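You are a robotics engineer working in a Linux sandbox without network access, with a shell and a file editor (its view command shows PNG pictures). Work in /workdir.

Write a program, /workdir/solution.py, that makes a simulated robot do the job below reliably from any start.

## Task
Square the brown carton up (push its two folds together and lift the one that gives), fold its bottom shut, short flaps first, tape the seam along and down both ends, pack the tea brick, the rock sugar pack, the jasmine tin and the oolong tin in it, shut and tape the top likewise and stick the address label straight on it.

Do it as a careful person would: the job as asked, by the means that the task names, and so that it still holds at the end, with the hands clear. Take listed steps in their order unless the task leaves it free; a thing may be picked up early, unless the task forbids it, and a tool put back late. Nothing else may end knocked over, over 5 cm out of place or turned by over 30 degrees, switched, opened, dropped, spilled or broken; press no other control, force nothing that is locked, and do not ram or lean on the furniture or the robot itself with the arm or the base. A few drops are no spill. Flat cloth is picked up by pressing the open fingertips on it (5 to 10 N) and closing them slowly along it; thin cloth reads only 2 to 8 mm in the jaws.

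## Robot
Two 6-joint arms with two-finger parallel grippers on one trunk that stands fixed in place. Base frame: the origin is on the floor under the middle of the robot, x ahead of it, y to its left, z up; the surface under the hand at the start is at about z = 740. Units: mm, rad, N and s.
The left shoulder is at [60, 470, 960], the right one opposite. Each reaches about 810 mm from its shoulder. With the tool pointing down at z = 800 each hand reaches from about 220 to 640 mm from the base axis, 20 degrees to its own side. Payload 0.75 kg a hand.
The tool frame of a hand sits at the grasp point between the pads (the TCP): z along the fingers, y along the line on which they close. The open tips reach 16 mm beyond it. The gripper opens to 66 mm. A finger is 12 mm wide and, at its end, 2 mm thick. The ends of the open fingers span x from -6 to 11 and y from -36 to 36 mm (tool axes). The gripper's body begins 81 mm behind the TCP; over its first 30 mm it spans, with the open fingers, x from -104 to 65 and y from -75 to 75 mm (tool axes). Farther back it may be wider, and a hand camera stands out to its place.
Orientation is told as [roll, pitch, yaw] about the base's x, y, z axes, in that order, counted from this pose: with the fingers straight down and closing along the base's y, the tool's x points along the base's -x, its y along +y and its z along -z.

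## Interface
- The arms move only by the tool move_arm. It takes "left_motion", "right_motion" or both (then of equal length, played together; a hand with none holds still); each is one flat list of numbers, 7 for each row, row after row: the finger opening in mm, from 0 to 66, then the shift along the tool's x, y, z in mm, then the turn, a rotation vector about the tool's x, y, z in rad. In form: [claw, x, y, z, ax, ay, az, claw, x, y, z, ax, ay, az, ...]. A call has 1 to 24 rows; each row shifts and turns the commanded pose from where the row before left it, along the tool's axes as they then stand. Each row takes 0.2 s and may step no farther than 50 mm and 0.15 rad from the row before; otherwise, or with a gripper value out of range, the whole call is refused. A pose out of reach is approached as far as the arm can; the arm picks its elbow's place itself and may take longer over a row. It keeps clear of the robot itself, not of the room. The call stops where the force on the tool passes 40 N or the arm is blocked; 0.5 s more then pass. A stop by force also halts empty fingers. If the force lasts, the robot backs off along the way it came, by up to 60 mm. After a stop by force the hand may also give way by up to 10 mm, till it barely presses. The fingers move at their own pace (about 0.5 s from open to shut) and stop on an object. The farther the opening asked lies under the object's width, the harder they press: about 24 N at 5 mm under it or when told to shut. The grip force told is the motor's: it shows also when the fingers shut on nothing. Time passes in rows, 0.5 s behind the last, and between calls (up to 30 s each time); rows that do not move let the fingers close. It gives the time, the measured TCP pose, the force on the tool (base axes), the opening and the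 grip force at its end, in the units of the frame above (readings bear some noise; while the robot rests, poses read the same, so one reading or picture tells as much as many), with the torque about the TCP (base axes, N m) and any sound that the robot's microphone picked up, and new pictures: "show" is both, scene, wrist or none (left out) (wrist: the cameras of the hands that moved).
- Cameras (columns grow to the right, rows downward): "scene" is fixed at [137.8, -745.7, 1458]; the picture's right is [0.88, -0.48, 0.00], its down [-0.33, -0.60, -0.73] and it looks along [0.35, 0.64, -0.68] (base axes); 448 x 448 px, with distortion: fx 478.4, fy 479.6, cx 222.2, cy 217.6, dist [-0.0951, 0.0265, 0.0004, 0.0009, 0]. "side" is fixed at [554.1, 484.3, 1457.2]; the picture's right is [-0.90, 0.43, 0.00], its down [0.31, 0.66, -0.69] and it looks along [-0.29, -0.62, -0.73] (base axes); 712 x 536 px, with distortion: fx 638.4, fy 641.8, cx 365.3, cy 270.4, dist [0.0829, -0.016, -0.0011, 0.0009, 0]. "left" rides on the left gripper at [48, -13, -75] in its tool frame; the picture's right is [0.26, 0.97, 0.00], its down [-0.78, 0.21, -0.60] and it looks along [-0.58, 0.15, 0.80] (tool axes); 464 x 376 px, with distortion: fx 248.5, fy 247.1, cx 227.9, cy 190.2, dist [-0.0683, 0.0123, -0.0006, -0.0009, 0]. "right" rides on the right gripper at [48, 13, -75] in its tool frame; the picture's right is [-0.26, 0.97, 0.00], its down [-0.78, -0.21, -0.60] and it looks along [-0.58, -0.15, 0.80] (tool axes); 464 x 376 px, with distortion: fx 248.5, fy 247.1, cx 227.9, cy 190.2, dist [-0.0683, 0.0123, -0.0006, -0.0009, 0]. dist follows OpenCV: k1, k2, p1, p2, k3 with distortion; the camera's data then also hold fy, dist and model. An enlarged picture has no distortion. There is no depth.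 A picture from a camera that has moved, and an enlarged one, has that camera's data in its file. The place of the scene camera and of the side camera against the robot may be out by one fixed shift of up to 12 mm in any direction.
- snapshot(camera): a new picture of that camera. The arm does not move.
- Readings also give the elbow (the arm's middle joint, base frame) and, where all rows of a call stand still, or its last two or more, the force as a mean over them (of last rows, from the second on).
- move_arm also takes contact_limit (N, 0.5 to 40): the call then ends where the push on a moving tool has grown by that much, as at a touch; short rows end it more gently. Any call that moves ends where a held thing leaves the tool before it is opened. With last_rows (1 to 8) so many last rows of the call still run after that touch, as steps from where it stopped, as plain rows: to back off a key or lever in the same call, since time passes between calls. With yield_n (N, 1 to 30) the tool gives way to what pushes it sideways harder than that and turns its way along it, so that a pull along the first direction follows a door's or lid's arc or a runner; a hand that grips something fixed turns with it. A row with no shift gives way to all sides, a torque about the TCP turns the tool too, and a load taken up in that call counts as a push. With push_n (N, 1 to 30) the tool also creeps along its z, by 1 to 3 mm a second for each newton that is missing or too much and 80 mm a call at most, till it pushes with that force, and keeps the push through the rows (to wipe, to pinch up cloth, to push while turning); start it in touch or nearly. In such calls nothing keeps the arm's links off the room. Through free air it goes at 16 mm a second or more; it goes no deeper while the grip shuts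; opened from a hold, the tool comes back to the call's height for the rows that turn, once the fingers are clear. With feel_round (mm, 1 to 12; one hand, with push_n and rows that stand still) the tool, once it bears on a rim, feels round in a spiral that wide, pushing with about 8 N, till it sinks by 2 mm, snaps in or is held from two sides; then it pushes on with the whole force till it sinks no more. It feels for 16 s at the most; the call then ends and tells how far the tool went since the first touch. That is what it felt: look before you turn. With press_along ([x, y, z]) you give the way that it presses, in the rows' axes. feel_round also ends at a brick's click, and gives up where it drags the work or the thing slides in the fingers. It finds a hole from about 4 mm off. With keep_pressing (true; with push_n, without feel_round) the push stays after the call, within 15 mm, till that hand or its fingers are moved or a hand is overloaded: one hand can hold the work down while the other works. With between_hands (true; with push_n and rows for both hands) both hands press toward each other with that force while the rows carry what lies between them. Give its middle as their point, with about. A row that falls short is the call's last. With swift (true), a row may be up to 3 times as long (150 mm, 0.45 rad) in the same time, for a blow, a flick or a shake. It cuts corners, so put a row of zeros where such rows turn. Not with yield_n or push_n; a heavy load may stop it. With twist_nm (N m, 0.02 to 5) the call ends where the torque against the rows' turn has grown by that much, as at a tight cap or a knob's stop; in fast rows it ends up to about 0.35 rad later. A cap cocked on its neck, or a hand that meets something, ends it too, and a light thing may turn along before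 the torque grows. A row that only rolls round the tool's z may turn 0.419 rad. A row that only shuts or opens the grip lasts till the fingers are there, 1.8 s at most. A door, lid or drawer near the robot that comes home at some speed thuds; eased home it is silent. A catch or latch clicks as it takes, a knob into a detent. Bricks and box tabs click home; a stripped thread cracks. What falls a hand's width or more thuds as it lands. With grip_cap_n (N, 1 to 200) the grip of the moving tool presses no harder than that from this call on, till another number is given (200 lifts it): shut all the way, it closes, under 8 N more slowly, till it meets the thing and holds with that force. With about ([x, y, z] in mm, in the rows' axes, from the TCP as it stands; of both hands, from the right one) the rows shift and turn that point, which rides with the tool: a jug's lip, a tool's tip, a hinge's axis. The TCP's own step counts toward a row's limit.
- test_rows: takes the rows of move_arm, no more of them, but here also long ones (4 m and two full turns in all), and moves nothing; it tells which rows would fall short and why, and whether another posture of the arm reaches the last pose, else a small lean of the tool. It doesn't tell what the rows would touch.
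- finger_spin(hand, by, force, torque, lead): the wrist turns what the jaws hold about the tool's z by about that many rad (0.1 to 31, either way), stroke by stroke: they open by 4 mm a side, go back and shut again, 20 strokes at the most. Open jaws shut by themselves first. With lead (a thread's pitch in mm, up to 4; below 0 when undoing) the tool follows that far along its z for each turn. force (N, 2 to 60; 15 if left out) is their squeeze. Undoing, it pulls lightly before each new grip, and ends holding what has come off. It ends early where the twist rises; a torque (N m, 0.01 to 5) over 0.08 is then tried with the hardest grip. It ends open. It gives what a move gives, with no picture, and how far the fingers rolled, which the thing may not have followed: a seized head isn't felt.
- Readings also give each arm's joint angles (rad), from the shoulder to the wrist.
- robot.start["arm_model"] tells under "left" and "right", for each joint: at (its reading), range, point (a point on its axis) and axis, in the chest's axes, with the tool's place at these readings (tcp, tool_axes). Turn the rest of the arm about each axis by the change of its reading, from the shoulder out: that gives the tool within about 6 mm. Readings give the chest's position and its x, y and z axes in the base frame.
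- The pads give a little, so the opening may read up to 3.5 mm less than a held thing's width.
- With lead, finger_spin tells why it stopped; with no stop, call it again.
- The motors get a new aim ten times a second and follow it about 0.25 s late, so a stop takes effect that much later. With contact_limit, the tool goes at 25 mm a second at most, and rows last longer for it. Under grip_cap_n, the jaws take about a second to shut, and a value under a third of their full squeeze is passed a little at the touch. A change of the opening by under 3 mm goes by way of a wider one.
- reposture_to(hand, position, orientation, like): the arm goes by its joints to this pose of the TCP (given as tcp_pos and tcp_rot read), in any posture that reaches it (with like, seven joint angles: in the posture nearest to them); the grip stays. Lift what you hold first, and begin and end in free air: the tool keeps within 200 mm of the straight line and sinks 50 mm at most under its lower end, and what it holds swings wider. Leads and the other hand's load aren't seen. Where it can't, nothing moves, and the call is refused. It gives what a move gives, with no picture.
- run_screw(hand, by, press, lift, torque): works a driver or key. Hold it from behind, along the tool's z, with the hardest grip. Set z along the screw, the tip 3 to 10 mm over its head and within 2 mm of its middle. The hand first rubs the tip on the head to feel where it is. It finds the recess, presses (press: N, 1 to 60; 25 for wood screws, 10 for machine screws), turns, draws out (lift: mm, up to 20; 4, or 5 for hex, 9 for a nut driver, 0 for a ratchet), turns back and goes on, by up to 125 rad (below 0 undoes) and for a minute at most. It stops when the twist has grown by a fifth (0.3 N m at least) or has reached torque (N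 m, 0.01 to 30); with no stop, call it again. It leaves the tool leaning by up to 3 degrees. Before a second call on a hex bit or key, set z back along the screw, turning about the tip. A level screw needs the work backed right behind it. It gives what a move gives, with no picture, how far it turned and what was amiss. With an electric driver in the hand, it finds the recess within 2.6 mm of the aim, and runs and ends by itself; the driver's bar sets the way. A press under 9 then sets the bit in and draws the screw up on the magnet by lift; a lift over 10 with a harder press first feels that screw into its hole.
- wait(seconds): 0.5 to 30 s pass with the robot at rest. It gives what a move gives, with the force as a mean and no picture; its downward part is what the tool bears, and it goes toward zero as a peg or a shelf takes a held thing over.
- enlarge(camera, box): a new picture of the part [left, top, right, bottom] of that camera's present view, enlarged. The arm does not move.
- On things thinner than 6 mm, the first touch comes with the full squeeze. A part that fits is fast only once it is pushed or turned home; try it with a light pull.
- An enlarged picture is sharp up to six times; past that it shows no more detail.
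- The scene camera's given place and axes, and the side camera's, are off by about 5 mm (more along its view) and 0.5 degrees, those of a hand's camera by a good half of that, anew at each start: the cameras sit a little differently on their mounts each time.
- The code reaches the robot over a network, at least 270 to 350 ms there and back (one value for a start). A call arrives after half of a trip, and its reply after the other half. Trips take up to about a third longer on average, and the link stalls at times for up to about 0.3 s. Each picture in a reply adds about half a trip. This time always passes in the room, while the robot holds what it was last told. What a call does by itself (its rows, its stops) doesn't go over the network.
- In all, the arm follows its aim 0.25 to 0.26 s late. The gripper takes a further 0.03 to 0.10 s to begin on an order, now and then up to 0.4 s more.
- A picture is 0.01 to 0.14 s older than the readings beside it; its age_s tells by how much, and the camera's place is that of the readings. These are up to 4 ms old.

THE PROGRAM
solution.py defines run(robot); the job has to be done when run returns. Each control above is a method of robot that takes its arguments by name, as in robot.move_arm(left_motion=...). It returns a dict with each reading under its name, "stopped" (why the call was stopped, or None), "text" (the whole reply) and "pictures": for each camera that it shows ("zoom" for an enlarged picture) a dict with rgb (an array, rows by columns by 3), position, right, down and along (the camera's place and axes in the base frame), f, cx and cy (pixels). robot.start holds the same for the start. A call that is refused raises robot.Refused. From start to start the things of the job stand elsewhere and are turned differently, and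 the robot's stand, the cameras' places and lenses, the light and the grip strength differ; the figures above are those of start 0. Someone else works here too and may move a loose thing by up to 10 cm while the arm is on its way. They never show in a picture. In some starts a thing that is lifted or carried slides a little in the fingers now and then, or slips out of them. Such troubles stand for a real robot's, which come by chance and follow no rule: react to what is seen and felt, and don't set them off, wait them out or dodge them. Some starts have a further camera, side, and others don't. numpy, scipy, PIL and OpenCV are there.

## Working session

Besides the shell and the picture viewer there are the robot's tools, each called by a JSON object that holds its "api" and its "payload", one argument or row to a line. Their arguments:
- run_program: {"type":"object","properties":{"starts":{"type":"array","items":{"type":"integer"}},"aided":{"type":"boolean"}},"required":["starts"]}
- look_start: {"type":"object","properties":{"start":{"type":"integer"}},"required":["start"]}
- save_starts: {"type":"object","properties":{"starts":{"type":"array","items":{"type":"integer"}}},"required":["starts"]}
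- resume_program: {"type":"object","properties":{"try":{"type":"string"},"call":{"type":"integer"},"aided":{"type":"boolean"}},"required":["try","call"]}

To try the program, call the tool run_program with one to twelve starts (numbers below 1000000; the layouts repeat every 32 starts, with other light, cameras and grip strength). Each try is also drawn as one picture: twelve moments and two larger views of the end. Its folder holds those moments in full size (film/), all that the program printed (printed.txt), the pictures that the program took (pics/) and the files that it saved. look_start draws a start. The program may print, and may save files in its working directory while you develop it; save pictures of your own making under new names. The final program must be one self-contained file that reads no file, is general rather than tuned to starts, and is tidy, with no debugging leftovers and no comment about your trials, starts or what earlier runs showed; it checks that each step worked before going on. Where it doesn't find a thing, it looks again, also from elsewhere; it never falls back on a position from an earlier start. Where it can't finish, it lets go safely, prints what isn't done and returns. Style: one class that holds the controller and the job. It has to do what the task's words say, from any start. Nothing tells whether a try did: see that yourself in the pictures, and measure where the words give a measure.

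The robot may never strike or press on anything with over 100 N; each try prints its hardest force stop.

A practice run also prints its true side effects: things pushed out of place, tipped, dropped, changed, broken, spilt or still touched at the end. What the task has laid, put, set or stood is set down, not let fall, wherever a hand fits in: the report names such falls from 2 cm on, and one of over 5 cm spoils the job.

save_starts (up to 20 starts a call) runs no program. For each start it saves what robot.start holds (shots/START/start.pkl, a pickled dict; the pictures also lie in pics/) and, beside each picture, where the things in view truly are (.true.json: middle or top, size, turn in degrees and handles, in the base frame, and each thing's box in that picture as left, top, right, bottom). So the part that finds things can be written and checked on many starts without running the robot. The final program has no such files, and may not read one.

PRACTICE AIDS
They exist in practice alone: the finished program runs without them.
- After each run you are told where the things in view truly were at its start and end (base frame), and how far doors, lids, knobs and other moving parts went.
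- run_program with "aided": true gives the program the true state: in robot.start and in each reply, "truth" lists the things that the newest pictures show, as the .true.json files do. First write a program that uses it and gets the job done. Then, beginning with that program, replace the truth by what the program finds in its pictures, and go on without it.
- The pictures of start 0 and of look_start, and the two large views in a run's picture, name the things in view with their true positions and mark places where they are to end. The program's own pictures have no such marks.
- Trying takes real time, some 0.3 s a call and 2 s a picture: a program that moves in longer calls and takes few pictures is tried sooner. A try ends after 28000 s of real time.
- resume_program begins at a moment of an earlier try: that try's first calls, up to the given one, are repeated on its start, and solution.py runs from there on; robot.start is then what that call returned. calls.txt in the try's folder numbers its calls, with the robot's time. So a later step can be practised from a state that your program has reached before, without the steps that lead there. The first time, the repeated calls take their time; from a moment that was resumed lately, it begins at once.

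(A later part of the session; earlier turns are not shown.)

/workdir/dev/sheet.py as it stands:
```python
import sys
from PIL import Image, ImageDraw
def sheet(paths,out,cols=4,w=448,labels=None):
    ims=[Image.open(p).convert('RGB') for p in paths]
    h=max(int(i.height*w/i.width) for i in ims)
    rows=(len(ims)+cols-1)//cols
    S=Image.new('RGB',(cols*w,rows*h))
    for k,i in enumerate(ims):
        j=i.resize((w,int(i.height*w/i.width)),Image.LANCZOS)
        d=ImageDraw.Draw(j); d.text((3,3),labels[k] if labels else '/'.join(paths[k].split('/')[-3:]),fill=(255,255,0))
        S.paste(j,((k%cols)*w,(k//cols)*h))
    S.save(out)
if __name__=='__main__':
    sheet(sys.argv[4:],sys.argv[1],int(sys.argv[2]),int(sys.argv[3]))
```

```bash
cd /workdir; cat src/h_pack.py src/i_label.py src/z_dev.py
```

```text
    # ------------------------------------------------------------------------------------------------------ packing

    def gap_around(self, name, places, height):
        """How far a thing in each of those places is from the other things, at that height."""
        rim = MODELS[name].parts[0] if is_round(name) else ring(GOODS[name][0] / 2, GOODS[name][1] / 2, 0)
        return self.free_around(swept(rim * (1, 1, 0) + Z * height, np.array(places)), (name,))

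    def is_free(self, name, places):
        return (places[:, 0] > self.edge + 45) & (self.gap_around(name, places, 10) > 8)

    def grasp_room(self, hand, name, places, tilt, roll=0):
        """The room for taking a thing up from each of those places, and from all that look alike."""
        plans = [gripping(name, same, tilt, roll) for place in places for same in alike(name, place)]
        room = self.room(hand, plans, gap=WIDE, ignore=(name, 'table', OTHER[hand])).reshape(len(places), -1)
        return np.minimum(room, self.gap_around(name, places, LABEL_HEIGHT)[:, None] * 2)

    def pick(self, hand, name, tilt, roll=0):
        """Takes up one of the goods, after a last look at it between the open fingers."""
        place = alike(name, self.places[name])[self.grasp_room(hand, name, [self.places[name]], tilt, roll).argmax()]
        self.park(OTHER[hand])
        self.travel(hand, gripping(name, place, tilt, roll)[0], WIDE, margin=30)
        self.settle(hand, within=3)
        seen = find(self.snap(hand), name, self.spots(name, place[:2] - 112, place[:2] + 112))
        print('   pick', hand, name, place, seen, self.true_place(name))
        change = None if seen is None else np.r_[(seen - place)[:2], 0 if is_round(name) else wrap(seen[2] - place[2], 180)]
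        if change is None or np.linalg.norm(change) > 14:
            raise Trouble(f'the {name} has been moved')
        place = place + change
        way = gripping(name, place, tilt, roll)
        self.go(hand, way[1], step=20)
        self.settle(hand, within=1.5)
        self.go(hand, way[2], step=12)
        self.settle(hand, within=2.5)
        self.rep('on', hand)
        if abs(self.grip(hand, 0) - GOODS[name][1] + 1) > 5:
            self.grip(hand, WIDE)
            self.go(hand, way[0])
            raise Trouble(f'the {name} was missed')
        self.rep('shut', hand); print(self.true_place(name))
        position, axes = self.pose(hand)
        self.hold(hand, name, (placed(np.zeros(3), place) - position) @ axes * [1, 0, 1], axes.T @ turn(Z, place[2]))
        self.go(hand, way[-1], step=20)

    def put(self, hand, point, yaw, gap):
        """Lowers what a hand holds onto that point and lets go."""
        pose = self.carrying(hand, point, turn(Z, yaw))
        self.go(hand, shifted(pose, Z * 14), step=14)
        self.settle(hand)
        self.arms[hand].load = EMPTY
        self.go(hand, (*pose, -Z * 2), step=5)
        self.rep('down', hand)
        self.grip(hand, gap)
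        return pose

    def slide_goods(self, name):
        """Slides a thing that no hand can take, under two fingertips, to where one can."""
        place = self.places[name]
        goals = places_near(place, 80, 0 if is_round(name) else 50, (9, 9, 1 if is_round(name) else 7))
        goals = goals[np.linalg.norm((goals - place)[:, :2], axis=1) > 1]
        goals = goals[np.all([self.is_free(name, place + (goals - place) * t) for t in (0.4, 0.7, 1)], 0)]
        rooms = [self.grasp_room(hand, name, goals, tilt).max(1) for hand, tilt in product(HANDS, (12, 30))]
        merit = np.minimum(np.max(rooms, 0), 22) - np.linalg.norm(goals - place, axis=1) * 0.05

        def plan(hand, goal, swing, tilt):
            ahead = bearing(np.r_[place[:2], 0] - SHOULDER[hand]) + swing
            way = [by_tip(placed(Z * GOODS[name][2], place + change), lean(ahead + change[2], tilt), TIP_EDGE)
                   for change in np.linspace(0, goal - place, 4)]
            return [shifted(way[0], Z * 35), *way, shifted(way[-1], Z * 35)]

        options = list(product(HANDS, goals[np.argsort(-merit)[:25]], (0, 20, -20, 40, -40), (30, 42, 54)))
        rooms = [self.room(hand, [plan(*option) for option in options if option[0] == hand], gap=26,
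                           ignore=(name, OTHER[hand])) for hand in HANDS]
        best = (np.minimum(rooms, 14) - np.linspace(0, 8, len(options) // 2)).argmax()
        if np.ravel(rooms)[best] < 0:
            raise Trouble(f'there is no room to take the {name}')
        hand, way = options[best][0], plan(*options[best])
        self.relay = np.ravel(rooms)[best], options[best]
        self.park(OTHER[hand])
        self.travel(hand, way[0], 26, margin=30)
        self.settle(hand)
        self.go(hand, (*way[1], -Z * 5), (*way[2], unit(way[2][0] - way[1][0]) * 2 - Z * 5), *way[3:5], step=9)
        self.go(hand, (*way[5], Z * 0), step=15)
        self.note(name, options[best][1])

    def carry(self, name, goals):
        """Moves one of the goods to the first of the goals that leaves room, or at least to where it can be taken."""
        plans = []
        for hand, tilt, roll in product(HANDS, (20, 32, 8, 44), (0, 180)):
            taking = min(self.grasp_room(hand, name, [self.places[name]], tilt, roll).max(), 16) - len(plans) * 0.5
            if taking > max([4] + [plan[0] for plan in plans]):
                room = np.minimum(self.grasp_room(hand, name, goals, tilt, roll), taking)
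                k, way = np.unravel_index(room.argmax(), room.shape)
                plans.append((room.max(), hand, tilt, roll, alike(name, goals[k])[way]))
        room, hand, tilt, roll, goal = max(plans, key=lambda plan: plan[0], default=[0] * 5)
        if room < 4:
            return self.slide_goods(name)
        self.relay = room, hand, tilt, roll, goal
        self.pick(hand, name, tilt, roll)
        self.travel(hand, gripping(name, goal, tilt, roll)[-1], margin=30)
        pose = self.put(hand, placed(np.zeros(3), goal), goal[2], WIDE)
        self.go(hand, (*backed(pose, 20), Z * 0), backed(pose, 70), step=20)
        self.note(name, goal)

    def set_aside(self, name):
        """Moves one of the goods to the left, as far as a hand can take it."""
        self.see(name)
        spots = grid((300, -60, -90), (540, 270, 60), (9, 12, 1 if is_round(name) else 6))
        reach = np.linalg.norm(spots[:, :2] - SHOULDER['left'][:2], axis=1)
        self.carry(name, spots[reach.argsort()][(self.is_free(name, spots) & (reach < 660))[reach.argsort()]])

    def gather(self):
        """Fetches the goods that only the right hand can reach, before the carton stands in its way."""
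        for name, _ in product(GOODS, range(3)):
            if np.linalg.norm(self.places[name][:2] - SHOULDER['left'][:2]) > 690:
                self.attempt(self.set_aside, name)

    def bring_near(self, name):
        """A step toward a place where the right hand can take a thing in the way that fits into the carton."""
        spots = grid((260, -80, 0), (500, 100, 165), (13, 10, 1 if is_round(name) else 12))
        spots = spots[self.is_free(name, spots)]
        room = self.grasp_room('right', name, spots, SLOTS[name][3]).max(1)
        if (room > 14).sum() > 2:
            return self.carry(name, spots[np.argsort(-room)[:min(25, (room > 14).sum())]])
        others = [other for other in GOODS if other in self.obstacles and other != name]
        if not others:
            raise Trouble(f'there is no room to pass the {name} on')
        self.set_aside(min(others, key=lambda other: np.linalg.norm(self.places[other][:2] - (370, -20))))

    def lower_in(self, name):
        """Sets what the right hand holds on the carton's floor; the hand passes between the flaps on a slant."""
        x, y, yaw, _ = SLOTS[name]

        def spot(up):
            point = np.array([x, y, 2 * BOARD + 1 + up]) - heading(yaw) * np.clip((up - 85) / 2, 0, 40)
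            return placed(point, self.places['carton']), turn(Z, self.places['carton'][2] + yaw)

        self.travel('right', self.carrying('right', *spot(215)), margin=30)
        self.see_carton(('left',))
        way = [self.carrying('right', *spot(up)) for up in (215, 165, 110, 85, 50)]
        for pose in way[1:]:
            self.go('right', pose, step=14)
            self.settle('right')
        self.put('right', spot(0)[0], self.places['carton'][2] + yaw, GOODS[name][1] + 9)
        self.tr(); print(self.true_place(name), spot(0)[0])
        self.go('right', (*way[-1], Z * 0), *way[-2::-1], step=14); self.tr()

    def pack_one(self, name):
        for _ in range(6):
            if self.grasp_room('right', name, [self.see(name)], SLOTS[name][3]).max() > 6:
                self.pick('right', name, SLOTS[name][3])
                return self.lower_in(name)
            self.bring_near(name); print('relay', self.relay)
        raise Trouble(f'the {name} cannot be brought within reach')

    def pack(self):
        self.attempt(self.see_carton)
        for name in GOODS:
            self.attempt(self.pack_one, name, tries=5)

    # ---------------------------------------------------------------------------------------------------- labelling

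    def label_ways(self):
        """The left hand's poses that peel the label off by its free end, and those that lay it on the far flap."""
        place, top = self.places['label'], self.top_height()

        def ways(skew, roll, pitch):
            def axes(pitch):
                return turn(Y, pitch) @ turn(Z, skew) @ frame(X, Y * roll)

            taking = [by_tip(placed((x, 0, LABEL_HEIGHT + z), place), turn(Z, place[2]) @ axes(pitch + more))
                      for x, z, more in ((-38, -2, 0), (-36, 12, 3), (-30, 30, 5), (-25, 55, 5), (-30, 110, 0))]
            laying = [self.on_carton(LABEL_SPOT + (x, 0, top + z), turn(Z, 180) @ axes(17))[:2]
                      for x, z in ((26, 70), (26, 44), (32, 30), (36, 18), (37, 9), (60, 12), (90, 30))]
            return [backed(taking[0], 40)] + taking, laying

        options = list(product((0, -12, 20, -20, 28, -28, -36), (1, -1), (20, 15, 27)))
        takings, layings = zip(*(ways(*option) for option in options))
        room = np.minimum(self.room('left', takings, gap=24, ignore=('label',)),
                          self.room('left', layings, gap=0, ignore=('carton',)))
        best = (np.minimum(room, 20) - np.abs(options) @ (0.1, 0, 0.1)).argmax()
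        self.left_room = room[best], options[best]  # DEV
        if room[best] < -8:
            raise Trouble('the left hand has no room to take the label')
        return takings[best], layings[best]

    def find_label(self, views, parts):
        """By how much a label of that shape is shifted and turned from its spot on the carton's top."""
        def shape(change):
            moved = [part @ turn(Z, change[2]).T + (change[0], change[1], self.top_height()) for part in parts]
            return [placed(part + LABEL_SPOT, self.places['carton']) for part in moved]

        fits = [fit(views, shape, (0, y, yaw), (8, 8, 6), (12, 6, 2.5), inside='white', outside=('coloured', 'table'))
                for y, yaw in product((0, -14, 14), (0, -12, 12))]
        change, agreeing = max(fits, key=lambda result: result[1])
        self.seen = views, change, agreeing, shape(change); print('   label', change, round(agreeing, 2))
        if agreeing < 0.3:
            raise Trouble('the label is not where it should be')
        return change

    def pressing_label(self, along, up=0.0, force=0.0):
        return self.on_carton(LABEL_SPOT + (along - up * 0.6, 0, self.top_height() + up), lean(0, 28), (0, 0, -force), TIP_EDGE)

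    def take_label(self):
        """Brings the label over its spot, and returns the poses that lay it down from there."""
        self.see('label')
        taking, laying = self.label_ways()
        self.travel('left', taking[0], 24)
        self.settle('left')
        self.go('left', taking[1], step=10)
        self.settle('left', within=1.5)
        self.grip('left', 0)
        self.go('left', *taking[2:], step=8)
        self.arms['left'].load = HELD_LABEL
        try:
            self.travel('left', laying[0], margin=30)
        finally:
            self.arms['left'].load = EMPTY
        self.settle('left', within=1.5)
        self.travel('right', self.pressing_label(-25, 130)[:2], WIDE, show='wrist')
        change = self.find_label([self.view('right', self.reading['pictures']['right'])], hanging_label((26, 0, 70))); lab(self, 'over')
        spot, twist = placed(LABEL_SPOT, self.places['carton']), turn(Z, -change[2])
        seen = spot + turn(Z, self.places['carton'][2]) @ (0, change[1], 0)
        return [(spot + twist @ (position - seen), twist @ axes) for position, axes in laying]

    def stick_label(self, laying):
        """Lays the label down from its far end. The right fingers hold it while the left ones come off its glue."""
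        self.go('left', *laying[:2], step=6)
        self.settle('left', within=1.5)
        self.go('left', *laying[2:5], step=5); lab(self, 'laid')
        self.arms['right'].gap = 40
        self.go('right', self.pressing_label(-25, 15))
        self.go('right', self.pressing_label(-25, 0, 7), step=6); lab(self, 'held'); self.rep()
        self.grip('left', 8)
        self.go('left', *laying[5:], step=5); lab(self, 'off')
        self.go('right', self.pressing_label(-25, 12), step=10)
        self.park('left')

    def press_label(self):
        """Presses the label on all over, and checks that it lies straight."""
        self.travel('right', self.pressing_label(-40, 12)[:2], margin=10)
        for gap, alongs in ((46, (-40, -13, 13, 40)), (0, (40, 13, -13, -40))):
            self.grip('right', gap)
            for along in alongs:
                self.go('right', *(self.pressing_label(along, *press) for press in ((10, 0), (0, 8), (0, 8), (10, 0))), step=9)
        self.go('right', self.pressing_label(-40, 60))
        self.see_carton()
        view = self.look_at('right', placed(LABEL_SPOT + Z * self.top_height(), self.places['carton']), (200, 260), (10, 25))
        change = self.find_label([view], [grid((-50, -35, 0), (50, 35, 0.2))]); lab(self, 'end')
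        if abs(change[2]) > 6:
            raise Trouble('the label is not straight')

    def label(self):
        self.attempt(self.see_carton)
        self.stick_label(self.attempt(self.take_label))
        self.attempt(self.press_label)


# DEV -------------------------------------------------------------------------------------------------------------
import pickle, glob, time, traceback
np.set_printoptions(precision=1, suppress=True, linewidth=200)


class Proxy:
    def __init__(s, robot):
        s.robot, s.start, s.Refused, s.calls, s.T, s.new = robot, robot.start, robot.Refused, 0, {}, {}
        s.note(robot.start)

    def note(s, r):
        s.new = {t['name']: t for t in r.get('truth', [])} or s.new
        s.T.update(s.new)

    def __getattr__(s, k):
        def f(**a):
            s.calls += 1
            r = getattr(s.robot, k)(**a)
            s.note(r)
            return r
        return f


class Dev(Packer):
    def save(s, tag):
        d = {k: v for k, v in s.__dict__.items() if k not in ("robot", "reading") and not callable(v)}
        pickle.dump((s.robot.calls, d, {k: v for k, v in s.reading.items() if k != 'pictures'}, s.robot.T), open(f'st_{tag}.pkl', 'wb'))
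        print(f'[{tag} call {s.robot.calls} t {s.reading["clock"]:.0f} cpu {time.process_time():.0f}]')

    def load(s, path):
        s.robot.calls, d, s.reading, T = pickle.load(open(path, 'rb'))
        for a in d['arms'].values():
            if not hasattr(a.load, 'weight'): a.load = EMPTY
        s.__dict__.update(d); s.robot.T = {**T, **s.robot.T}

    def tr(s, tag=''):
        T = s.robot.T; c = T.get('brown carton'); e = ''
        if c and not s.carton.lying:
            P = s.places['carton']; d = np.array(c['centre'][:2]) - P[:2]; yaw = P[2] + wrap(c['yaw'] - P[2], 180)
            n = heading(yaw + 90)[:2]; d = d - n * 81.5 * np.sign(d @ n)
            e = 'off(a,y,yaw) %.0f %.0f %.0f z %.0f tilt %.0f' % (d @ heading(P[2])[:2], d @ heading(P[2] + 90)[:2], yaw - P[2], c['centre'][2], c['tilt'])
        print('   ', tag, e or c and (np.array(c['centre']), c['yaw'], c['tilt']), ' '.join(''.join(w[0] for w in k.split()[2:4]).upper() + '=%.0f' % t['now'] for k, t in sorted(T.items()) if 'now' in t and abs(t['now']) > 1.5 and k.split()[2:4] not in (['back', 'wall'], ['right', 'wall'])))

    def cs(s, tag=''):
        T = s.robot.new; g = lambda n: np.array(T['brown carton' + n]['centre']) if 'brown carton' + n in T else None
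        e = None
        for p, q, k in ((' left wall', ' right wall', 0), (' front wall', ' back wall', 0)):
            if g(p) is not None and g(q) is not None: e = ((g(p) + g(q)) / 2)[:2] - s.places['carton'][:2]
        print(s.robot.calls, tag, 'seen', s.seen[1], 'agree %.2f' % s.seen[2], 'true-seen', e); s.tr('   ')

    def rep(s, tag='', *hands):
        print(s.robot.calls, tag, *[f"{h[0]} F{np.round(s.reading[h + '_force'])} lag{(s.pose(h)[0] - s.aim(h)[0]).round()} g{s.opening(h):.0f}" for h in hands or HANDS], [l[-12:] for l in s.reading['text'].split('\n') if 'heard' in l] or '')


def begin(robot, resume=None):
    if resume is None:
        return Dev(Proxy(robot))
    job = Dev.__new__(Dev); job.robot = Proxy(robot)
    job.load(glob.glob(f'/workdir/runs/{resume[0]:03d}_start{resume[1]}/st_{resume[2]}.pkl')[0])
    return job


def guarded(f):
    def run(robot):
        try:
            f(robot)
        except Exception:
            print(traceback.format_exc()); builtins.print(traceback.format_exc()[-400:])
    return run


def true_gun(s):
    t = s.robot.new.get('red tape gun')
    if not t or s.arms['right'].load.name != 'tape gun': return ''
    o, a = s.carried('right')
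    return 'true-held handle', np.array(t['handles'][0]) - (o + a @ [0, 0, 29]), 'centre', np.array(t['centre']) - (o + a @ [93.5, 17, 29]), 'tilt', t['tilt'], round(np.degrees(np.arccos(a[2, 2])))
Dev.true_gun = true_gun


def gun_rep(s):
    P = s.places['carton']; R = turn(Z, P[2]); f = lambda p: (p - placed(Z * s.top_height(), P)) @ R
    a = s.aim('right'); t = s.robot.new.get('red tape gun'); e = ''
    if t:
        h, c = np.array(t['handles'][0]), np.array(t['centre']); d = (c - h) @ R
        e = 'handle err %s phi %.0f' % (((h - s.carried('right')[0] - s.carried('right')[1] @ [0, 0, 29]) @ R).round(), np.degrees(np.arctan2(-d[0], d[2])) % 360 + 10.3)
    print(s.robot.calls, 'aim', f(a[0] + a[1] @ s.arms['right'].load.tip).round(), 'at', f(s.tip('right')).round(), 'F', (s.reading['right_force'] @ R).round(), e, [l[-12:] for l in s.reading['text'].split('\n') if 'heard' in l] or '', s.brief())
Dev.gun_rep = gun_rep


def brief(s):
    c = s.robot.new.get('brown carton')
    if not c: return ''
    P = s.places['carton']; d = np.array(c['centre'][:2]) - P[:2]; yaw = P[2] + wrap(c['yaw'] - P[2], 180)
    n = heading(yaw + 90)[:2]; d = d - n * 81.5 * np.sign(d @ n)
    return 'box %.0f %.0f %.0f' % (d @ heading(P[2])[:2], d @ heading(P[2] + 90)[:2], yaw - P[2])
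Dev.brief = brief



def true_place(s, name):
    t = s.robot.new.get(name)
    return t and (np.array(t['centre']), t['yaw'], t['tilt'])
Dev.true_place = true_place


def zoom(j, cam, p, half=45):
    v = j.snap(cam)[0]; c = project(v, p).clip(half, v.size - half - 1)
    j.robot.enlarge(camera=cam, box=[int(c[0]-half), int(c[1]-half), int(c[0]+half), int(c[1]+half)])


def lab(j, tag):
    t = j.robot.new.get('address label'); P = j.places['carton']; R = turn(Z, P[2]); f = lambda p: ((np.array(p) - placed(Z * j.top_height(), P)) @ R).round()
    print(j.robot.calls, tag, t and (f(t['centre']), 'yaw', round(wrap(t['yaw'] - P[2] + 90, 180)), 'tilt', t['tilt'], t['foot_top_z']), 'tip', f(j.tip('left')), 'F', np.round(j.reading['left_force']), j.brief(), j.sounds[-1:] if 'heard' in j.reading['text'] else '')


def quiet(j):
    j.rep = j.tr = j.cs = j.gun_rep = lambda *a: None


import builtins, sys
LOG = open('log.txt', 'w', buffering=1)
def print(*a, **k):
    builtins.print(*a, file=LOG, **k)
    if a and isinstance(a[0], str) and a[0].startswith(('Once more', 'Giving', '!!', 'Traceback')): builtins.print(CUR[0].robot.calls if CUR else '', ' '.join(map(str, a))[:400])
CUR = []


def job(robot, resume=None, stop=99):
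    j = begin(robot, resume); CUR.append(j)
    first = int(resume[2]) + 1 if resume else 0
    for k, (name, step) in enumerate(j.steps()):
        if k < first: continue
        if k > stop: break
        print(f'==== {k} {name}')
        try:
            step()
        except Trouble as t:
            print(f'!! step {k} {name}: {t}', [f.name for f in traceback.extract_tb(t.__traceback__)][2:])
            j.save('fail'); j.snap(*j.cameras)
            return j
        j.save(str(k))
    builtins.print('done', j.robot.calls, 'calls, cpu %.0f' % time.process_time())
    return j
```

```bash
cd /workdir; tail -n 60 runs/101_start7/log.txt | cut -c1-260; ls runs/101_start7; ls runs/101_start7/pics | tail -30
```

```text
(array([450.,  42., 753.]), 155.0, 0)
381 down l F[-0.  2.  6.] lag[0. 1. 0.] g51 
relay (np.float64(16.0), 'left', 20, 0, array([340.,  40.,  15.]))
   pick right tea brick [338.5  40.6  15.9] [337.5  38.6  15.6] (array([332.,  39., 753.]), -165.0, 0)
397 on r F[-1. -6.  2.] lag[-1.  1.  1.] g66 
398 shut r F[-3. -6.  2.] lag[1. 1. 0.] g51 
(array([332.,  41., 753.]), -164.0, 0)
403  seen [ 399.6 -206.5  110.2   -0.     2.1   -0.1    0.3   -0.3] agree 0.65 true-seen [-6.5  1.8]
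        off(a,y,yaw) 5 5 -0 z 792 tilt 90 BB=90 FB=90 LB=90 LW=90 RB=90
418 down r F[-3. -3.  9.] lag[-3. -1.  0.] g51 
     off(a,y,yaw) 5 5 -0 z 792 tilt 90 BB=90 FB=90 LB=90 LW=90 RB=90
(array([ 402., -162.,  760.]), -110.0, 0) [ 410.4 -163.2  747. ]
     off(a,y,yaw) 5 5 -0 z 792 tilt 90 BB=90 FB=90 LB=90 LW=90 RB=90
   pick left rock sugar pack [534.5 179.3   2.6] [532.  179.4   2.3] (array([527., 179., 758.]), -177.0, 0)
429 on l F[-4.  3.  1.] lag[-2. -1. -0.] g66 
430 shut l F[-3.  2.  1.] lag[-0. -1.  1.] g49 
(array([527., 177., 758.]), -177.0, 0)
435 down l F[0. 1. 5.] lag[-1.  3. -1.] g49 
relay (np.float64(15.5), 'left', 20, 180, array([340.,  20.,   0.]))
Once more, as the rock sugar pack is not to be seen.
Traceback (most recent call last):
  File "solution.py", line 1959, in run
    f(robot)
    ~^^^^^^^
  File "solution.py", line 2040, in run
    job(robot)
    ~~~^^^^^^^
  File "solution.py", line 2029, in job
    step()
    ~~~~^^
  File "solution.py", line 1765, in pack
    self.attempt(self.pack_one, name, tries=5)
    ~~~~~~~~~~~~^^^^^^^^^^^^^^^^^^^^^^^^^^^^^^
  File "solution.py", line 897, in attempt
    return step(*arguments)
  File "solution.py", line 1759, in pack_one
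    self.bring_near(name); print('relay', self.relay)
    ~~~~~~~~~~~~~~~^^^^^^
  File "solution.py", line 1730, in bring_near
    return self.carry(name, spots[np.argsort(-room)[:min(25, (room > 14).sum())]])
           ~~~~~~~~~~^^^^^^^^^^^^^^^^^^^^^^^^^^^^^^^^^^^^^^^^^^^^^^^^^^^^^^^^^^^^^
  File "solution.py", line 1703, in carry
    return self.slide_goods(name)
           ~~~~~~~~~~~~~~~~^^^^^^
  File "solution.py", line 1668, in slide_goods
    rooms = [self.grasp_room(hand, name, goals, tilt).max(1) for hand, tilt in product(HANDS, (12, 30))]
             ~~~~~~~~~~~~~~~^^^^^^^^^^^^^^^^^^^^^^^^^
  File "solution.py", line 1621, in grasp_room
    room = self.room(hand, plans, gap=WIDE, ignore=(name, 'table', OTHER[hand])).reshape(len(places), -1)
           ~~~~~~~~~^^^^^^^^^^^^^^^^^^^^^^^^^^^^^^^^^^^^^^^^^^^^^^^^^^^^^^^^^^^^
  File "solution.py", line 793, in room
    joints, slack = self.solve(hand, *(np.array([[pose[k] for pose in plan] for plan in plans]) for k in (0, 1)),
                    ~~~~~~~~~~^^^^^^^^^^^^^^^^^^^^^^^^^^^^^^^^^^^^^^^^^^^^^^^^^^^^^^^^^^^^^^^^^^^^^^^^^^^^^^^^^^^
  File "solution.py", line 652, in solve
    return inverse(hand, position - self.arms[hand].shift, axes, flipped)
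                         ~~~~~~~~~^~~~~~~~~~~~~~~~~~~~~~~
ValueError: operands could not be broadcast together with shapes (0,) (3,) 

calls.txt
film
film.png
log.txt
pics
printed.txt
solution.py
st_0.pkl
st_1.pkl
st_2.pkl
st_3.pkl
st_4.pkl
st_5.pkl
st_6.pkl
st_7.pkl
483_left.json
483_left.png
484_left.json
484_left.png
486_right.json
486_right.png
487_right.json
487_right.png
489_left.json
489_left.png
491_right.json
491_right.png
493_left.json
493_left.png
495_left.json
495_left.png
496_scene.json
496_scene.png
497_side.json
497_side.png
498_left.json
498_left.png
499_left.json
499_left.png
501_right.json
501_right.png
502_right.json
502_right.png
504_left.json
504_left.png
```

```bash
cd /workdir; cut -c1-230 runs/101_start14/log.txt | tail -n 120
```

```text
==== 0 finding the things
[0 call 33 t 117 cpu 14]
==== 1 fetching the far goods
[1 call 33 t 117 cpu 14]
==== 2 squaring the carton up
64 push l F[ 3. 10. -1.] lag[2. 3. 0.] g0 r F[ -0. -15.   2.] lag[-5.  4. -3.] g0 
     (array([ 386., -219.,  742.]), -90.0, 0) LW=2
65 lift l F[ 3. 11. -2.] lag[2. 3. 0.] g0 r F[  2. -13.  -3.] lag[-6.  5. -3.] g0 
     (array([ 386., -219.,  743.]), -90.0, 0) LW=10
67 40 l F[-2.  7. 11.] lag[ 2.  4. -1.] g0 r F[-1. -8.  0.] lag[-5. -3. -2.] g0 
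     (array([ 386., -219.,  742.]), -90.0, 0) LW=39
69 84 l F[ 5. -0.  1.] lag[ 5.  5. -0.] g0 r F[-1. -6. 22.] lag[-1. -2.  1.] g0 
     (array([ 394., -217.,  744.]), -91.0, 1) LW=84
70 105 l F[ 3. -4. -0.] lag[-2.  1.  0.] g0 r F[-0.  2. 16.] lag[2. 5. 2.] g0 
     (array([ 394., -217.,  742.]), -91.0, 0) LW=107
72 137 l F[ 1. -2. -1.] lag[-2.  2.  0.] g0 r F[-6. -7. 18.] lag[ 3. -5.  3.] g0 
     (array([ 394., -223.,  742.]), -92.0, 0) LW=135
[2 call 74 t 212 cpu 16]
==== 3 standing it bottom up
81  seen [ 386.9 -227.9   87.7   -3.     0.4   -2.1   -0.    -0.5] agree 0.60 true-seen [6.3 5.8]
        (array([ 389., -227.,  742.]), -92.0, 0) LW=93
91 set l F[ 1. -1.  0.] lag[-1.  2.  0.] g66 r F[6. 2. 6.] lag[ 4. -7. -0.] g3 
     off(a,y,yaw) -4 -4 0 z 872 tilt 90 LW=89
93 square l F[-4.  8.  0.] lag[-1.  0.  3.] g0 r F[5. 1. 5.] lag[ 3. -7.  0.] g3 
     off(a,y,yaw) -15 -4 0 z 871 tilt 90 LW=93
94 back l F[ 4. -6. -1.] lag[-1. -1.  2.] g0 r F[3. 0. 4.] lag[ 3. -6.  0.] g3 
     off(a,y,yaw) -15 -4 0 z 871 tilt 90 LW=93
[3 call 96 t 260 cpu 19]
==== 4 shutting the bottom
102  seen [ 426.3 -233.   109.8   -2.9    1.1    0.     1.     0.9] agree 0.65 true-seen [ 7.5 -9.5]
        off(a,y,yaw) -15 -4 0 z 871 tilt 90 LW=93
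110 pushed l F[-3.  6. -0.] lag[3. 2. 2.] g0 r F[ 4.  0. -1.] lag[-1. -0.  2.] g66 
     off(a,y,yaw) -0 -2 -1 z 871 tilt 90 LW=93
111 pushed l F[-5.  9.  2.] lag[3. 2. 2.] g0 r F[ 8. -3.  4.] lag[ 3. -7.  2.] g66 
     off(a,y,yaw) 1 -1 -2 z 871 tilt 90 LB=22 LW=92 RB=18
112 pushed l F[-4.  6.  4.] lag[3. 2. 3.] g0 r F[ 3. -4.  5.] lag[ 1. -4. -2.] g66 
     off(a,y,yaw) 1 -0 -2 z 871 tilt 90 LB=45 LW=92 RB=49
113 pushed l F[-4.  5.  6.] lag[2. 0. 1.] g0 r F[ 4. -3.  6.] lag[ 1. -5. -2.] g66 
     off(a,y,yaw) 2 1 -3 z 871 tilt 90 FT=2 LB=76 LW=93 RB=77
114 pushed l F[ 2. -1.  5.] lag[ -1.   2. -10.] g0 r F[3. 0. 7.] lag[ 0. -4. -2.] g66 
     off(a,y,yaw) 5 4 -3 z 871 tilt 90 FT=2 LB=116 LW=92 RB=105
116 shorts l F[ 5. -8.  2.] lag[0. 1. 1.] g0 r F[-1.  1. -1.] lag[-1.  3. -1.] g65 
     off(a,y,yaw) 5 2 -3 z 871 tilt 90 LB=104 LW=92 RB=102
117 centre l F[ 4. -7.  2.] lag[-1.  1.  0.] g0 r F[4. 1. 3.] lag[ 1. -1.  1.] g66 
     off(a,y,yaw) 6 2 -3 z 871 tilt 90 LB=104 LW=92 RB=101
118 handed l F[ 4. -6.  0.] lag[-2.  0.  5.] g0 r F[4. 1. 4.] lag[ 1. -1.  2.] g66 
     off(a,y,yaw) 6 2 -3 z 871 tilt 90 LB=97 LW=92 RB=101
127 pinch l F[ 3. -4.  0.] lag[-1. -0.  5.] g3 r F[ 3. -0.  3.] lag[-0. -2.  1.] g65 
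     off(a,y,yaw) 6 3 -3 z 871 tilt 90 LB=97 LW=92 RB=101
128 rolled l F[-3.  3.  9.] lag[-4. -1.  3.] g3 r F[ 4. -1.  2.] lag[-1. -1.  1.] g65 
     off(a,y,yaw) 7 3 -3 z 871 tilt 90 BB=44 LB=97 LW=92 RB=101
129 up l F[-2.  1. 10.] lag[-4. -1.  2.] g3 r F[ 0. -1. -2.] lag[0. 2. 7.] g66 
     off(a,y,yaw) 6 2 -3 z 871 tilt 90 BB=45 LB=88 LW=92 RB=85
133 near l F[0. 2. 9.] lag[6. 6. 0.] g3 r F[ 0.  0. 13.] lag[2. 1. 6.] g0 
     off(a,y,yaw) 9 -21 4 z 871 tilt 90 BB=48 FB=90 FT=2 LB=90 LW=90 RB=90
138 out l F[ 3. -7. -0.] lag[-1.  1.  5.] g24 r F[-1.  1. 14.] lag[2. 0. 6.] g0 
     off(a,y,yaw) 8 -18 4 z 871 tilt 90 BB=35 FB=90 FT=4 LB=90 LW=90 RB=90
141 far l F[ 8. -9.  0.] lag[3. 1. 1.] g52 r F[-0.  0. 15.] lag[2. 0. 6.] g0 
     off(a,y,yaw) 8 -18 4 z 871 tilt 90 BB=35 FB=90 FT=4 LB=90 LW=89 RB=90
142 far l F[ 7. -7.  2.] lag[-0.  0. -1.] g52 r F[-3. -1. 11.] lag[3. 1. 6.] g0 
     off(a,y,yaw) 8 -13 4 z 871 tilt 90 BB=48 FB=90 FT=8 LB=90 LW=90 RB=90
143 far l F[ 4. -3.  4.] lag[-1.  1. -3.] g52 r F[-2.  0. 10.] lag[3. 0. 6.] g0 
     off(a,y,yaw) 8 -13 4 z 871 tilt 90 BB=66 FB=90 FT=8 LB=90 LW=89 RB=90
144 far l F[ 0. -0.  5.] lag[  1.   2. -10.] g52 r F[ 2. -0. 12.] lag[3. 0. 6.] g0 
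     off(a,y,yaw) 8 -13 4 z 871 tilt 90 BB=89 FB=90 FT=8 LB=90 LW=89 RB=90
145 far l F[ 2. -4. 17.] lag[ 0. -2.  2.] g52 r F[ 0.  0. 13.] lag[3. 0. 6.] g0 
     off(a,y,yaw) 8 -13 4 z 871 tilt 90 BB=90 FB=90 FT=8 LB=90 LW=89 RB=90
146 held l F[ 1. -3. 17.] lag[3. 0. 1.] g52 r F[2. 3. 0.] lag[-1.  0. -2.] g0 
     off(a,y,yaw) 8 -16 4 z 871 tilt 90 BB=90 BT=2 FB=90 FT=6 LB=90 LW=89 RB=90
154  seen [ 439.7 -221.7  114.7    0.5   88.    89.1   52.    53.1] agree 0.72 true-seen [15.2 14.5]
        off(a,y,yaw) 8 -19 4 z 871 tilt 90 BB=52 BT=2 FB=52 FT=2 LB=88 LW=90 RB=88
[4 call 154 t 380 cpu 22]
==== 5 taping the bottom
179  seen [ 439.3 -222.7  114.6    0.5   88.7   90.9   52.5   53. ] agree 0.74 true-seen None
        off(a,y,yaw) 2 -2 0 z 871 tilt 90 BB=52 BT=2 FB=52 FT=2 LB=88 LW=90 RB=88
190 aim [-125.    0.  -48.] at [-125.   -2.  -46.] F [-9. -4. -6.] handle err [ 7. -7.  2.] phi 231 ['heard: rip'] box 4 -4 0
191 aim [-125.   -0.  -30.] at [-122.    1.  -30.] F [-2.  0. -7.] handle err [ 8. -6.  3.] phi 232  box 4 -4 0
192 aim [-125.   -0.   -4.] at [-122.   -1.   -3.] F [-4.  1. -8.] handle err [ 9. -6.  3.] phi 227  box 4 -4 0
193 aim [-123.   -0.    9.] at [-115.   -1.   13.] F [-5. -3. -4.] handle err [ 9. -6.  3.] phi 220  box 4 -4 0
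194 aim [-109.    0.   12.] at [-110.   -0.   13.] F [-6. -4. -2.] handle err [ 8. -6.  2.] phi 203  box 4 -4 0
195 aim [-100.   -0.   12.] at [-113.    3.    8.] F [-6. -4.  1.] handle err [ 7. -7.  0.] phi 187 ['d: snap, rip'] box 4 -4 0
196 aim [-80.   0.  12.] at [-103.    2.    9.] F [-5. -2.  4.] handle err [ 8. -7. -1.] phi 175  box 4 -4 0
197 aim [-45.  -0.  12.] at [-69.   3.   7.] F [-6. -5.  3.] handle err [16. -8. -4.] phi 162  box 4 -4 0
Once more, as a pose is out of the right arm's reach.
204  seen [ 405.6 -155.8  111.3   -0.3   90.3   90.8   93.4   91.5] agree 0.61 true-seen [-32.3  71.7]
        off(a,y,yaw) 78 -0 -4 z 871 tilt 90 BB=52 FB=52 FT=2 LB=87 LW=90 RB=87
Once more, as the left hand is held up.
210  seen [ 405.2 -155.9  111.3    0.    91.1   90.9   93.5   85.1] agree 0.60 true-seen [1.4 4.8]
        off(a,y,yaw) 3 -3 -0 z 871 tilt 90 BB=52 FB=52 FT=2 LB=87 LW=90 RB=87
Once more, as the right hand is held up.
221  seen [ 405.3 -155.7  111.4   -0.5   90.7   91.7   93.    54.2] agree 0.57 true-seen [2.3 5.4]
        off(a,y,yaw) 4 -4 -0 z 871 tilt 90 BB=52 FB=52 FT=2 LB=87 LW=90 RB=87
Once more, as the left hand is held up.
228  seen [ 405.6 -155.5  111.2   -0.5   90.7   91.5   92.4   53.7] agree 0.59 true-seen [2.2 5.2]
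        off(a,y,yaw) 4 -3 -0 z 871 tilt 90 BB=52 FB=52 LB=87 LW=90 RB=87
238 aim [-125.    0.  -48.] at [-123.    2.  -47.] F [-6. -4. -5.] handle err [ 6. -7.  1.] phi 230  box 4 -3 -0
239 aim [-125.   -0.  -30.] at [-122.    3.  -30.] F [-3. -0. -7.] handle err [ 7. -7.  2.] phi 232 ['heard: rip'] box 4 -3 -0
240 aim [-125.    0.   -4.] at [-122.    2.   -2.] F [-3. -0. -8.] handle err [ 8. -7.  1.] phi 228  box 4 -3 -0
241 aim [-123.    0.    9.] at [-116.    1.   14.] F [-1. -0. -7.] handle err [ 9. -7.  1.] phi 220  box 4 -3 -0
242 aim [-109.   -0.   12.] at [-110.   -0.   14.] F [-2.  0. -5.] handle err [ 8. -8. -0.] phi 203 ['d: snap, rip'] box 4 -3 -0
243 aim [-100.   -0.   12.] at [-112.   -0.    8.] F [-2. -1. -2.] handle err [ 6. -7. -1.] phi 186  box 4 -3 -0
!! step 5 taping the bottom: a pose is out of the right arm's reach ['attempt', 'tape_once', 'lay_tape', 'go', 'move']
[fail call 243 t 526 cpu 31]
```

```bash
cd /workdir; sed -n '/==== 5/,/==== 8/p' runs/101_start7/log.txt | cut -c1-200; cat runs/101_start7/printed.txt | head -30
```

```text
==== 5 taping the bottom
191  seen [ 401.5 -173.5  109.3   -0.4   88.7   88.5   52.5   54.8] agree 0.58 true-seen None
        off(a,y,yaw) 4 6 -0 z 871 tilt 90 BB=52 FB=52 LB=87 LW=90 RB=87
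198 aim [-125.    0.  -48.] at [-124.    0.  -49.] F [-6. -2. -8.] handle err [ 2.  3. -0.] phi 234 ['heard: rip'] box 4 6 -0
199 aim [-125.    0.  -30.] at [-125.   -0.  -31.] F [-3. -1. -9.] handle err [2. 3. 0.] phi 236  box 4 6 -0
200 aim [-125.   -0.   -4.] at [-119.   -2.    2.] F [-2.  1. -5.] handle err [2. 4. 0.] phi 232  box 4 6 -0
201 aim [-123.   -0.    9.] at [-115.    0.   12.] F [-1.  0. -7.] handle err [1. 3. 0.] phi 224  box 4 6 -0
202 aim [-109.    0.   12.] at [-102.   -1.   13.] F [-2.  1. -8.] handle err [2. 4. 1.] phi 206  box 4 6 -0
203 aim [-100.   -0.   12.] at [-102.    1.   10.] F [-2. -1. -3.] handle err [1. 4. 1.] phi 190 ['d: snap, rip'] box 4 6 -0
204 aim [-80.  -0.  12.] at [-87.  -1.  11.] F [-3.  2.  0.] handle err [2. 4. 0.] phi 181 ['heard: rip'] box 4 6 -0
205 aim [-45.   0.  12.] at [-51.   0.  10.] F [-2.  4.  0.] handle err [2. 4. 1.] phi 180 ['heard: rip'] box 4 6 -0
206 aim [-10.  -0.  12.] at [-16.   0.  10.] F [-2.  3. -2.] handle err [3. 3. 1.] phi 178 ['heard: rip'] box 4 6 -0
212 aim [40. -0. 12.] at [34. -1.  9.] F [-3.  2.  1.] handle err [2. 4. 1.] phi 175 ['heard: rip'] box 3 7 -0
213 aim [108.  -0.  12.] at [105.  -2.  10.] F [-4.  2. -0.] handle err [3. 4. 1.] phi 169 ['rd: rip, rip'] box 3 7 -0
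214 aim [126.   0.   9.] at [127.  -2.   7.] F [-5.  2. -4.] handle err [3. 3. 2.] phi 152  box 3 7 -0
215 aim [131.   0.  -3.] at [130.  -1.   0.] F [-6.  2. -4.] handle err [3. 2. 3.] phi 117  box 3 7 -0
216 aim [130.   0. -20.] at [130.  -4. -14.] F [-6.  3. -2.] handle err [3. 3. 2.] phi 101  box 3 7 -0
217 aim [125.   0. -21.] at [122.  -6. -14.] F [12. -4. -7.] handle err [4. 2. 3.] phi 100 ['heard: rip'] box 2 5 1
218 aim [125.   0. -36.] at [122.  -5. -27.] F [ 3.  0. -0.] handle err [4. 3. 3.] phi 100  box 2 5 1
219 aim [125.   0. -50.] at [122.  -5. -42.] F [ 3. -0. -1.] handle err [3. 2. 3.] phi 102  box 2 5 1
220 aim [163.   0. -46.] at [164.  -0. -43.] F [ 1. -1. -7.] handle err [3. 3. 4.] phi 117  box 2 5 1
221 aim [203.  -0. -20.] at [204.  -3. -15.] F [ 2. -1. -6.] handle err [2. 3. 3.] phi 137  box 2 5 1
222 aim [213.  -0.  60.] at [213.  -4.  63.] F [ 1. -1. -6.] handle err [2. 3. 2.] phi 152 ['heard: snap'] box 2 5 1
241  seen [ 403.7 -174.1  109.7    0.    89.7   90.3   91.4   90.6] agree 0.69 true-seen [-5.5  0.5]
        off(a,y,yaw) 2 5 1 z 871 tilt 90 BB=90 FB=90 LB=90 LW=90 RB=90
   taped [0 0 1 0 1 1 1 1 1 1 1 1 1 1 1]
272  seen [ 402.8 -175.2  109.9    0.5   93.9   91.7   95.9   92.4] agree 0.56 true-seen None
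        off(a,y,yaw) 4 7 0 z 871 tilt 90 BB=90 FB=90 LB=90 LW=90 RB=90
282 aim [-125.   -0.  -48.] at [-125.   -0.  -44.] F [-7. -2. -8.] handle err [3. 4. 0.] phi 233 ['heard: rip'] box 4 6 0
283 aim [-125.    0.  -30.] at [-124.   -1.  -29.] F [-3. -0. -8.] handle err [2. 4. 1.] phi 235 ['heard: rip'] box 4 6 0
284 aim [-125.   -0.   -4.] at [-116.   -1.    5.] F [-2.  1. -5.] handle err [3. 4. 1.] phi 231 ['heard: rip'] box 4 6 0
285 aim [-123.    0.    9.] at [-111.   -0.   14.] F [-1.  0. -7.] handle err [3. 4. 1.] phi 224  box 4 6 0
286 aim [-109.    0.   12.] at [-98.   1.  14.] F [-2. -0. -7.] handle err [2. 5. 0.] phi 207  box 4 6 0
287 aim [-100.   -0.   12.] at [-98.   1.  10.] F [-2. -1. -3.] handle err [2. 5. 0.] phi 190 ['heard: rip'] box 4 6 0
288 aim [-80.   0.  12.] at [-84.   2.  11.] F [-2.  3.  1.] handle err [1. 5. 0.] phi 182 ['heard: rip'] box 4 6 0
289 aim [-45.   0.  12.] at [-48.   1.  10.] F [-3.  4.  1.] handle err [2. 4. 0.] phi 180 ['heard: rip'] box 4 6 0
290 aim [-10.   0.  12.] at [-14.   3.  10.] F [-2.  3.  1.] handle err [2. 4. 1.] phi 178 ['heard: rip'] box 4 6 0
295 aim [40. -0. 12.] at [36.  3. 10.] F [-2.  3.  1.] handle err [2. 4. 1.] phi 176 ['rd: rip, rip'] box 4 6 0
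296 aim [108.  -0.  12.] at [107.   2.  11.] F [-3.  2. -1.] handle err [ 2.  4. -0.] phi 169 ['rd: rip, rip'] box 4 6 0
297 aim [126.   0.   9.] at [129.   4.   6.] F [-4.  2. -4.] handle err [2. 3. 1.] phi 152  box 4 6 0
298 aim [131.  -0.  -3.] at [130.   4.   0.] F [-7.  3. -4.] handle err [3. 3. 2.] phi 117  box 4 6 0
299 aim [130.   0. -20.] at [132.   2. -12.] F [-6.  3. -3.] handle err [3. 3. 3.] phi 102  box 4 6 0
300 aim [125.  -0. -21.] at [123.  -0. -15.] F [11. -4. -7.] handle err [2. 3. 4.] phi 100 ['heard: rip'] box 3 4 1
301 aim [125.  -0. -36.] at [123.  -1. -31.] F [ 2.  1. -1.] handle err [3. 3. 3.] phi 100  box 3 4 1
302 aim [125.   0. -50.] at [122.  -1. -42.] F [ 4. -0. -2.] handle err [4. 4. 4.] phi 103 ['heard: rip'] box 3 4 1
303 aim [163.   0. -46.] at [164.   5. -45.] F [ 1. -1. -6.] handle err [2. 3. 4.] phi 117  box 3 4 1
304 aim [203.   0. -20.] at [204.   3. -17.] F [ 2. -1. -8.] handle err [2. 3. 2.] phi 137 ['heard: snap'] box 3 4 1
305 aim [213.  -0.  60.] at [214.   1.  63.] F [ 1. -0. -7.] handle err [1. 4. 2.] phi 153  box 3 4 1
324  seen [ 405.2 -175.6  110.5    0.1   91.2   91.1   89.8   91.2] agree 0.64 true-seen [-4.3  0.7]
        off(a,y,yaw) 3 4 1 z 871 tilt 90 BB=90 FB=90 LB=90 LW=90 RB=90
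   taped [1 1 1 1 1 1 1 1 1 1 1 1 1 1 1]
[5 call 332 t 750 cpu 34]
==== 6 tipping the carton over
336  seen [ 405.4 -176.2  110.4   -0.    91.7   90.4   90.6   90.2] agree 0.71 true-seen [-6.7  1.1]
        off(a,y,yaw) 4 6 0 z 871 tilt 90 BB=90 FB=90 LB=90 LW=90 RB=90
340 (2, 56.0, 105.5, 0) l F[-5. 12.  5.] lag[2. 1. 3.] g0 r F[ 5. -6. -2.] lag[ 7. -6.  2.] g0 
     off(a,y,yaw) -2 4 1 z 871 tilt 90 BB=90 FB=90 LB=90 LW=90 RB=90
341 (2, 56.0, 105.5, 8) l F[-6. 16. -0.] lag[2. 0. 2.] g0 r F[  6. -14.   0.] lag[ 7. -7.  3.] g0 
     off(a,y,yaw) -2 4 1 z 871 tilt 90 BB=90 FB=90 LB=90 LW=90 RB=90
342 (2, 56.0, 200, 8) l F[-4. 12. -2.] lag[2. 1. 1.] g0 r F[  5. -12.  -2.] lag[ 5. -7.  0.] g0 
     off(a,y,yaw) -4 -24 -0 z 980 tilt 150 BB=90 FB=90 LB=90 LW=90 RB=90
343 (2, 45, 168, 8) l F[-4. 10.  1.] lag[0. 0. 1.] g0 r F[  1. -12.   0.] lag[ 6. -7.  2.] g0 
     off(a,y,yaw) -1 -36 1 z 948 tilt 151 BB=90 FB=90 LB=90 LW=90 RB=90
344 (2, 25.0, 137.5, 8) l F[-6. 14.  2.] lag[ 1. -0.  1.] g0 r F[  1. -12.   1.] lag[ 6. -6.  3.] g0 
     off(a,y,yaw) -2 -73 1 z 913 tilt 179 BB=90 FB=90 LB=90 LW=90 RB=90
345 (2, 25.0, 137.5, 0) l F[-0.  1.  0.] lag[ 1.  1. -2.] g0 r F[-0. -2. -0.] lag[ 7. -6.  3.] g0 
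     off(a,y,yaw) -1 -73 1 z 911 tilt 179 BB=90 FB=90 LB=90 LW=90 RB=90
346 (45, 25.0, 137.5, 0) l F[ 3. -4. -2.] lag[ 1. -1.  2.] g0 r F[-3.  2.  1.] lag[1. 1. 3.] g0 
     off(a,y,yaw) 1 -71 1 z 905 tilt 180 BB=90 FB=90 LB=90 LW=90 RB=90
[6 call 346 t 774 cpu 36]
==== 7 standing it upright
352  seen [ 402.3 -182.6  110.7    0.4   -1.1   -1.2    0.     1.9] agree 0.70 true-seen [-9.4 -4.3]
        (array([ 396., -180.,  905.]), -69.0, 180) BB=90 FB=90 LB=90 LW=90 RB=90
359 set l F[ 1. -1. -0.] lag[-0.  2.  7.] g66 r F[ 0. -0.  2.] lag[-0. -2. -2.] g2 
     off(a,y,yaw) 2 6 0 z 795 tilt 90 BB=90 FB=90 LB=90 LW=90 RB=90
[7 call 361 t 804 cpu 38]
==== 8 packing the goods
451 Once more, as the rock sugar pack is not to be seen.
462 Traceback (most recent call last):
  File "solution.py", line 1959, in run
    f(robot)
    ~^^^^^^^
  File "solution.py", line 2040, in run
    job(robot)
    ~~~^^^^^^^
  File "solution.py", line 2029, in job
    step()
    ~~~~^^
  File "solution.py", line 1765, in pack
    self.attempt(self.pack_one, name, tries=5)
    ~~~~~~~~~~~~^^^^^^^^^^^^^^^^^^^^^^^^^^^^^^
  File "solution.py", line 897, 
^^^^^^^^^^^^^^^^^^^^^^^^^^^^^^^^^^^^^^^^^^^^^^^^^^^^^^^^^^^^^^^^^^^^^^
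                               flipped)
                               ^^^^^^^^
  File "solution.py", line 652, in solve
    return inverse(hand, position - self.arms[hand].shift, axes, flipped)
                         ~~~~~~~~~^~~~~~~~~~~~~~~~~~~~~~~
ValueError: operands could not be broadcast together with shapes (0,) (3,) 
```

```bash
cd /workdir; sed -n '430,465p' runs/101_start7/calls.txt | cut -c1-160; ls runs/101_start7/pics | grep png | tail -28 | tr '\n' ' '
```

```text
430 914.4 s move_arm
431 916.2 s move_arm
432 919.0 s move_arm
433 920.7 s move_arm
434 921.8 s move_arm
435 923.3 s move_arm
436 924.6 s move_arm
437 926.5 s move_arm
438 928.8 s move_arm
439 929.4 s snapshot
440 929.9 s snapshot
441 932.5 s move_arm
442 935.3 s move_arm
443 938.9 s move_arm
444 941.9 s move_arm
445 944.4 s move_arm
446 948.2 s move_arm
447 950.7 s move_arm
448 953.4 s move_arm
449 955.6 s move_arm
450 958.0 s move_arm
451 960.6 s move_arm
452 962.1 s move_arm
453 964.7 s move_arm
454 965.2 s snapshot
455 965.8 s snapshot
456 967.9 s move_arm
457 971.0 s move_arm
458 974.5 s move_arm
459 977.3 s move_arm
460 980.1 s move_arm
461 983.9 s move_arm
462 986.4 s move_arm
427_scene.png 428_side.png 433_right.png 443_left.png 444_scene.png 445_side.png 464_left.png 465_scene.png 466_side.png 469_left.png 480_left.png 481_scene.png 482_side.png 483_left.png 484_left.png 486_right.png 487_right.png 489_left.png 491_right.png 493_left.png 495_left.png 496_scene.png 497_side.png 498_left.png 499_left.png 501_right.png 502_right.png 504_left.png 
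```

```bash
cd /workdir; ls -l --time-style=full-iso runs/101_start7/*.pkl runs/101_start7/solution.py runs/101_start7/film.png runs/101_start14/*.pkl runs/101_start14/solution.py runs/101_start14/film.png | awk '{print $7,$9}'; python3 dev/sheet.py tmp/o.png 4 400 runs/101_start7/pics/{480_left,481_scene,482_side,483_left,495_left,496_scene,497_side,498_left}.png
```

```text
00:00:00.000000000 runs/101_start14/film.png
19:20:26.301852475 runs/101_start14/solution.py
19:22:25.273346143 runs/101_start14/st_0.pkl
19:22:25.277346143 runs/101_start14/st_1.pkl
19:24:04.934647039 runs/101_start14/st_2.pkl
19:25:04.369338998 runs/101_start14/st_3.pkl
19:27:36.953332146 runs/101_start14/st_4.pkl
19:31:50.649320753 runs/101_start14/st_fail.pkl
00:00:00.000000000 runs/101_start7/film.png
19:20:25.971870951 runs/101_start7/solution.py
19:22:35.621345679 runs/101_start7/st_0.pkl
19:23:18.038226534 runs/101_start7/st_1.pkl
19:25:09.790226411 runs/101_start7/st_2.pkl
19:26:03.145336359 runs/101_start7/st_3.pkl
19:28:29.169329801 runs/101_start7/st_4.pkl
19:37:55.757304356 runs/101_start7/st_5.pkl
19:38:33.817302647 runs/101_start7/st_6.pkl
19:39:12.709300900 runs/101_start7/st_7.pkl
```

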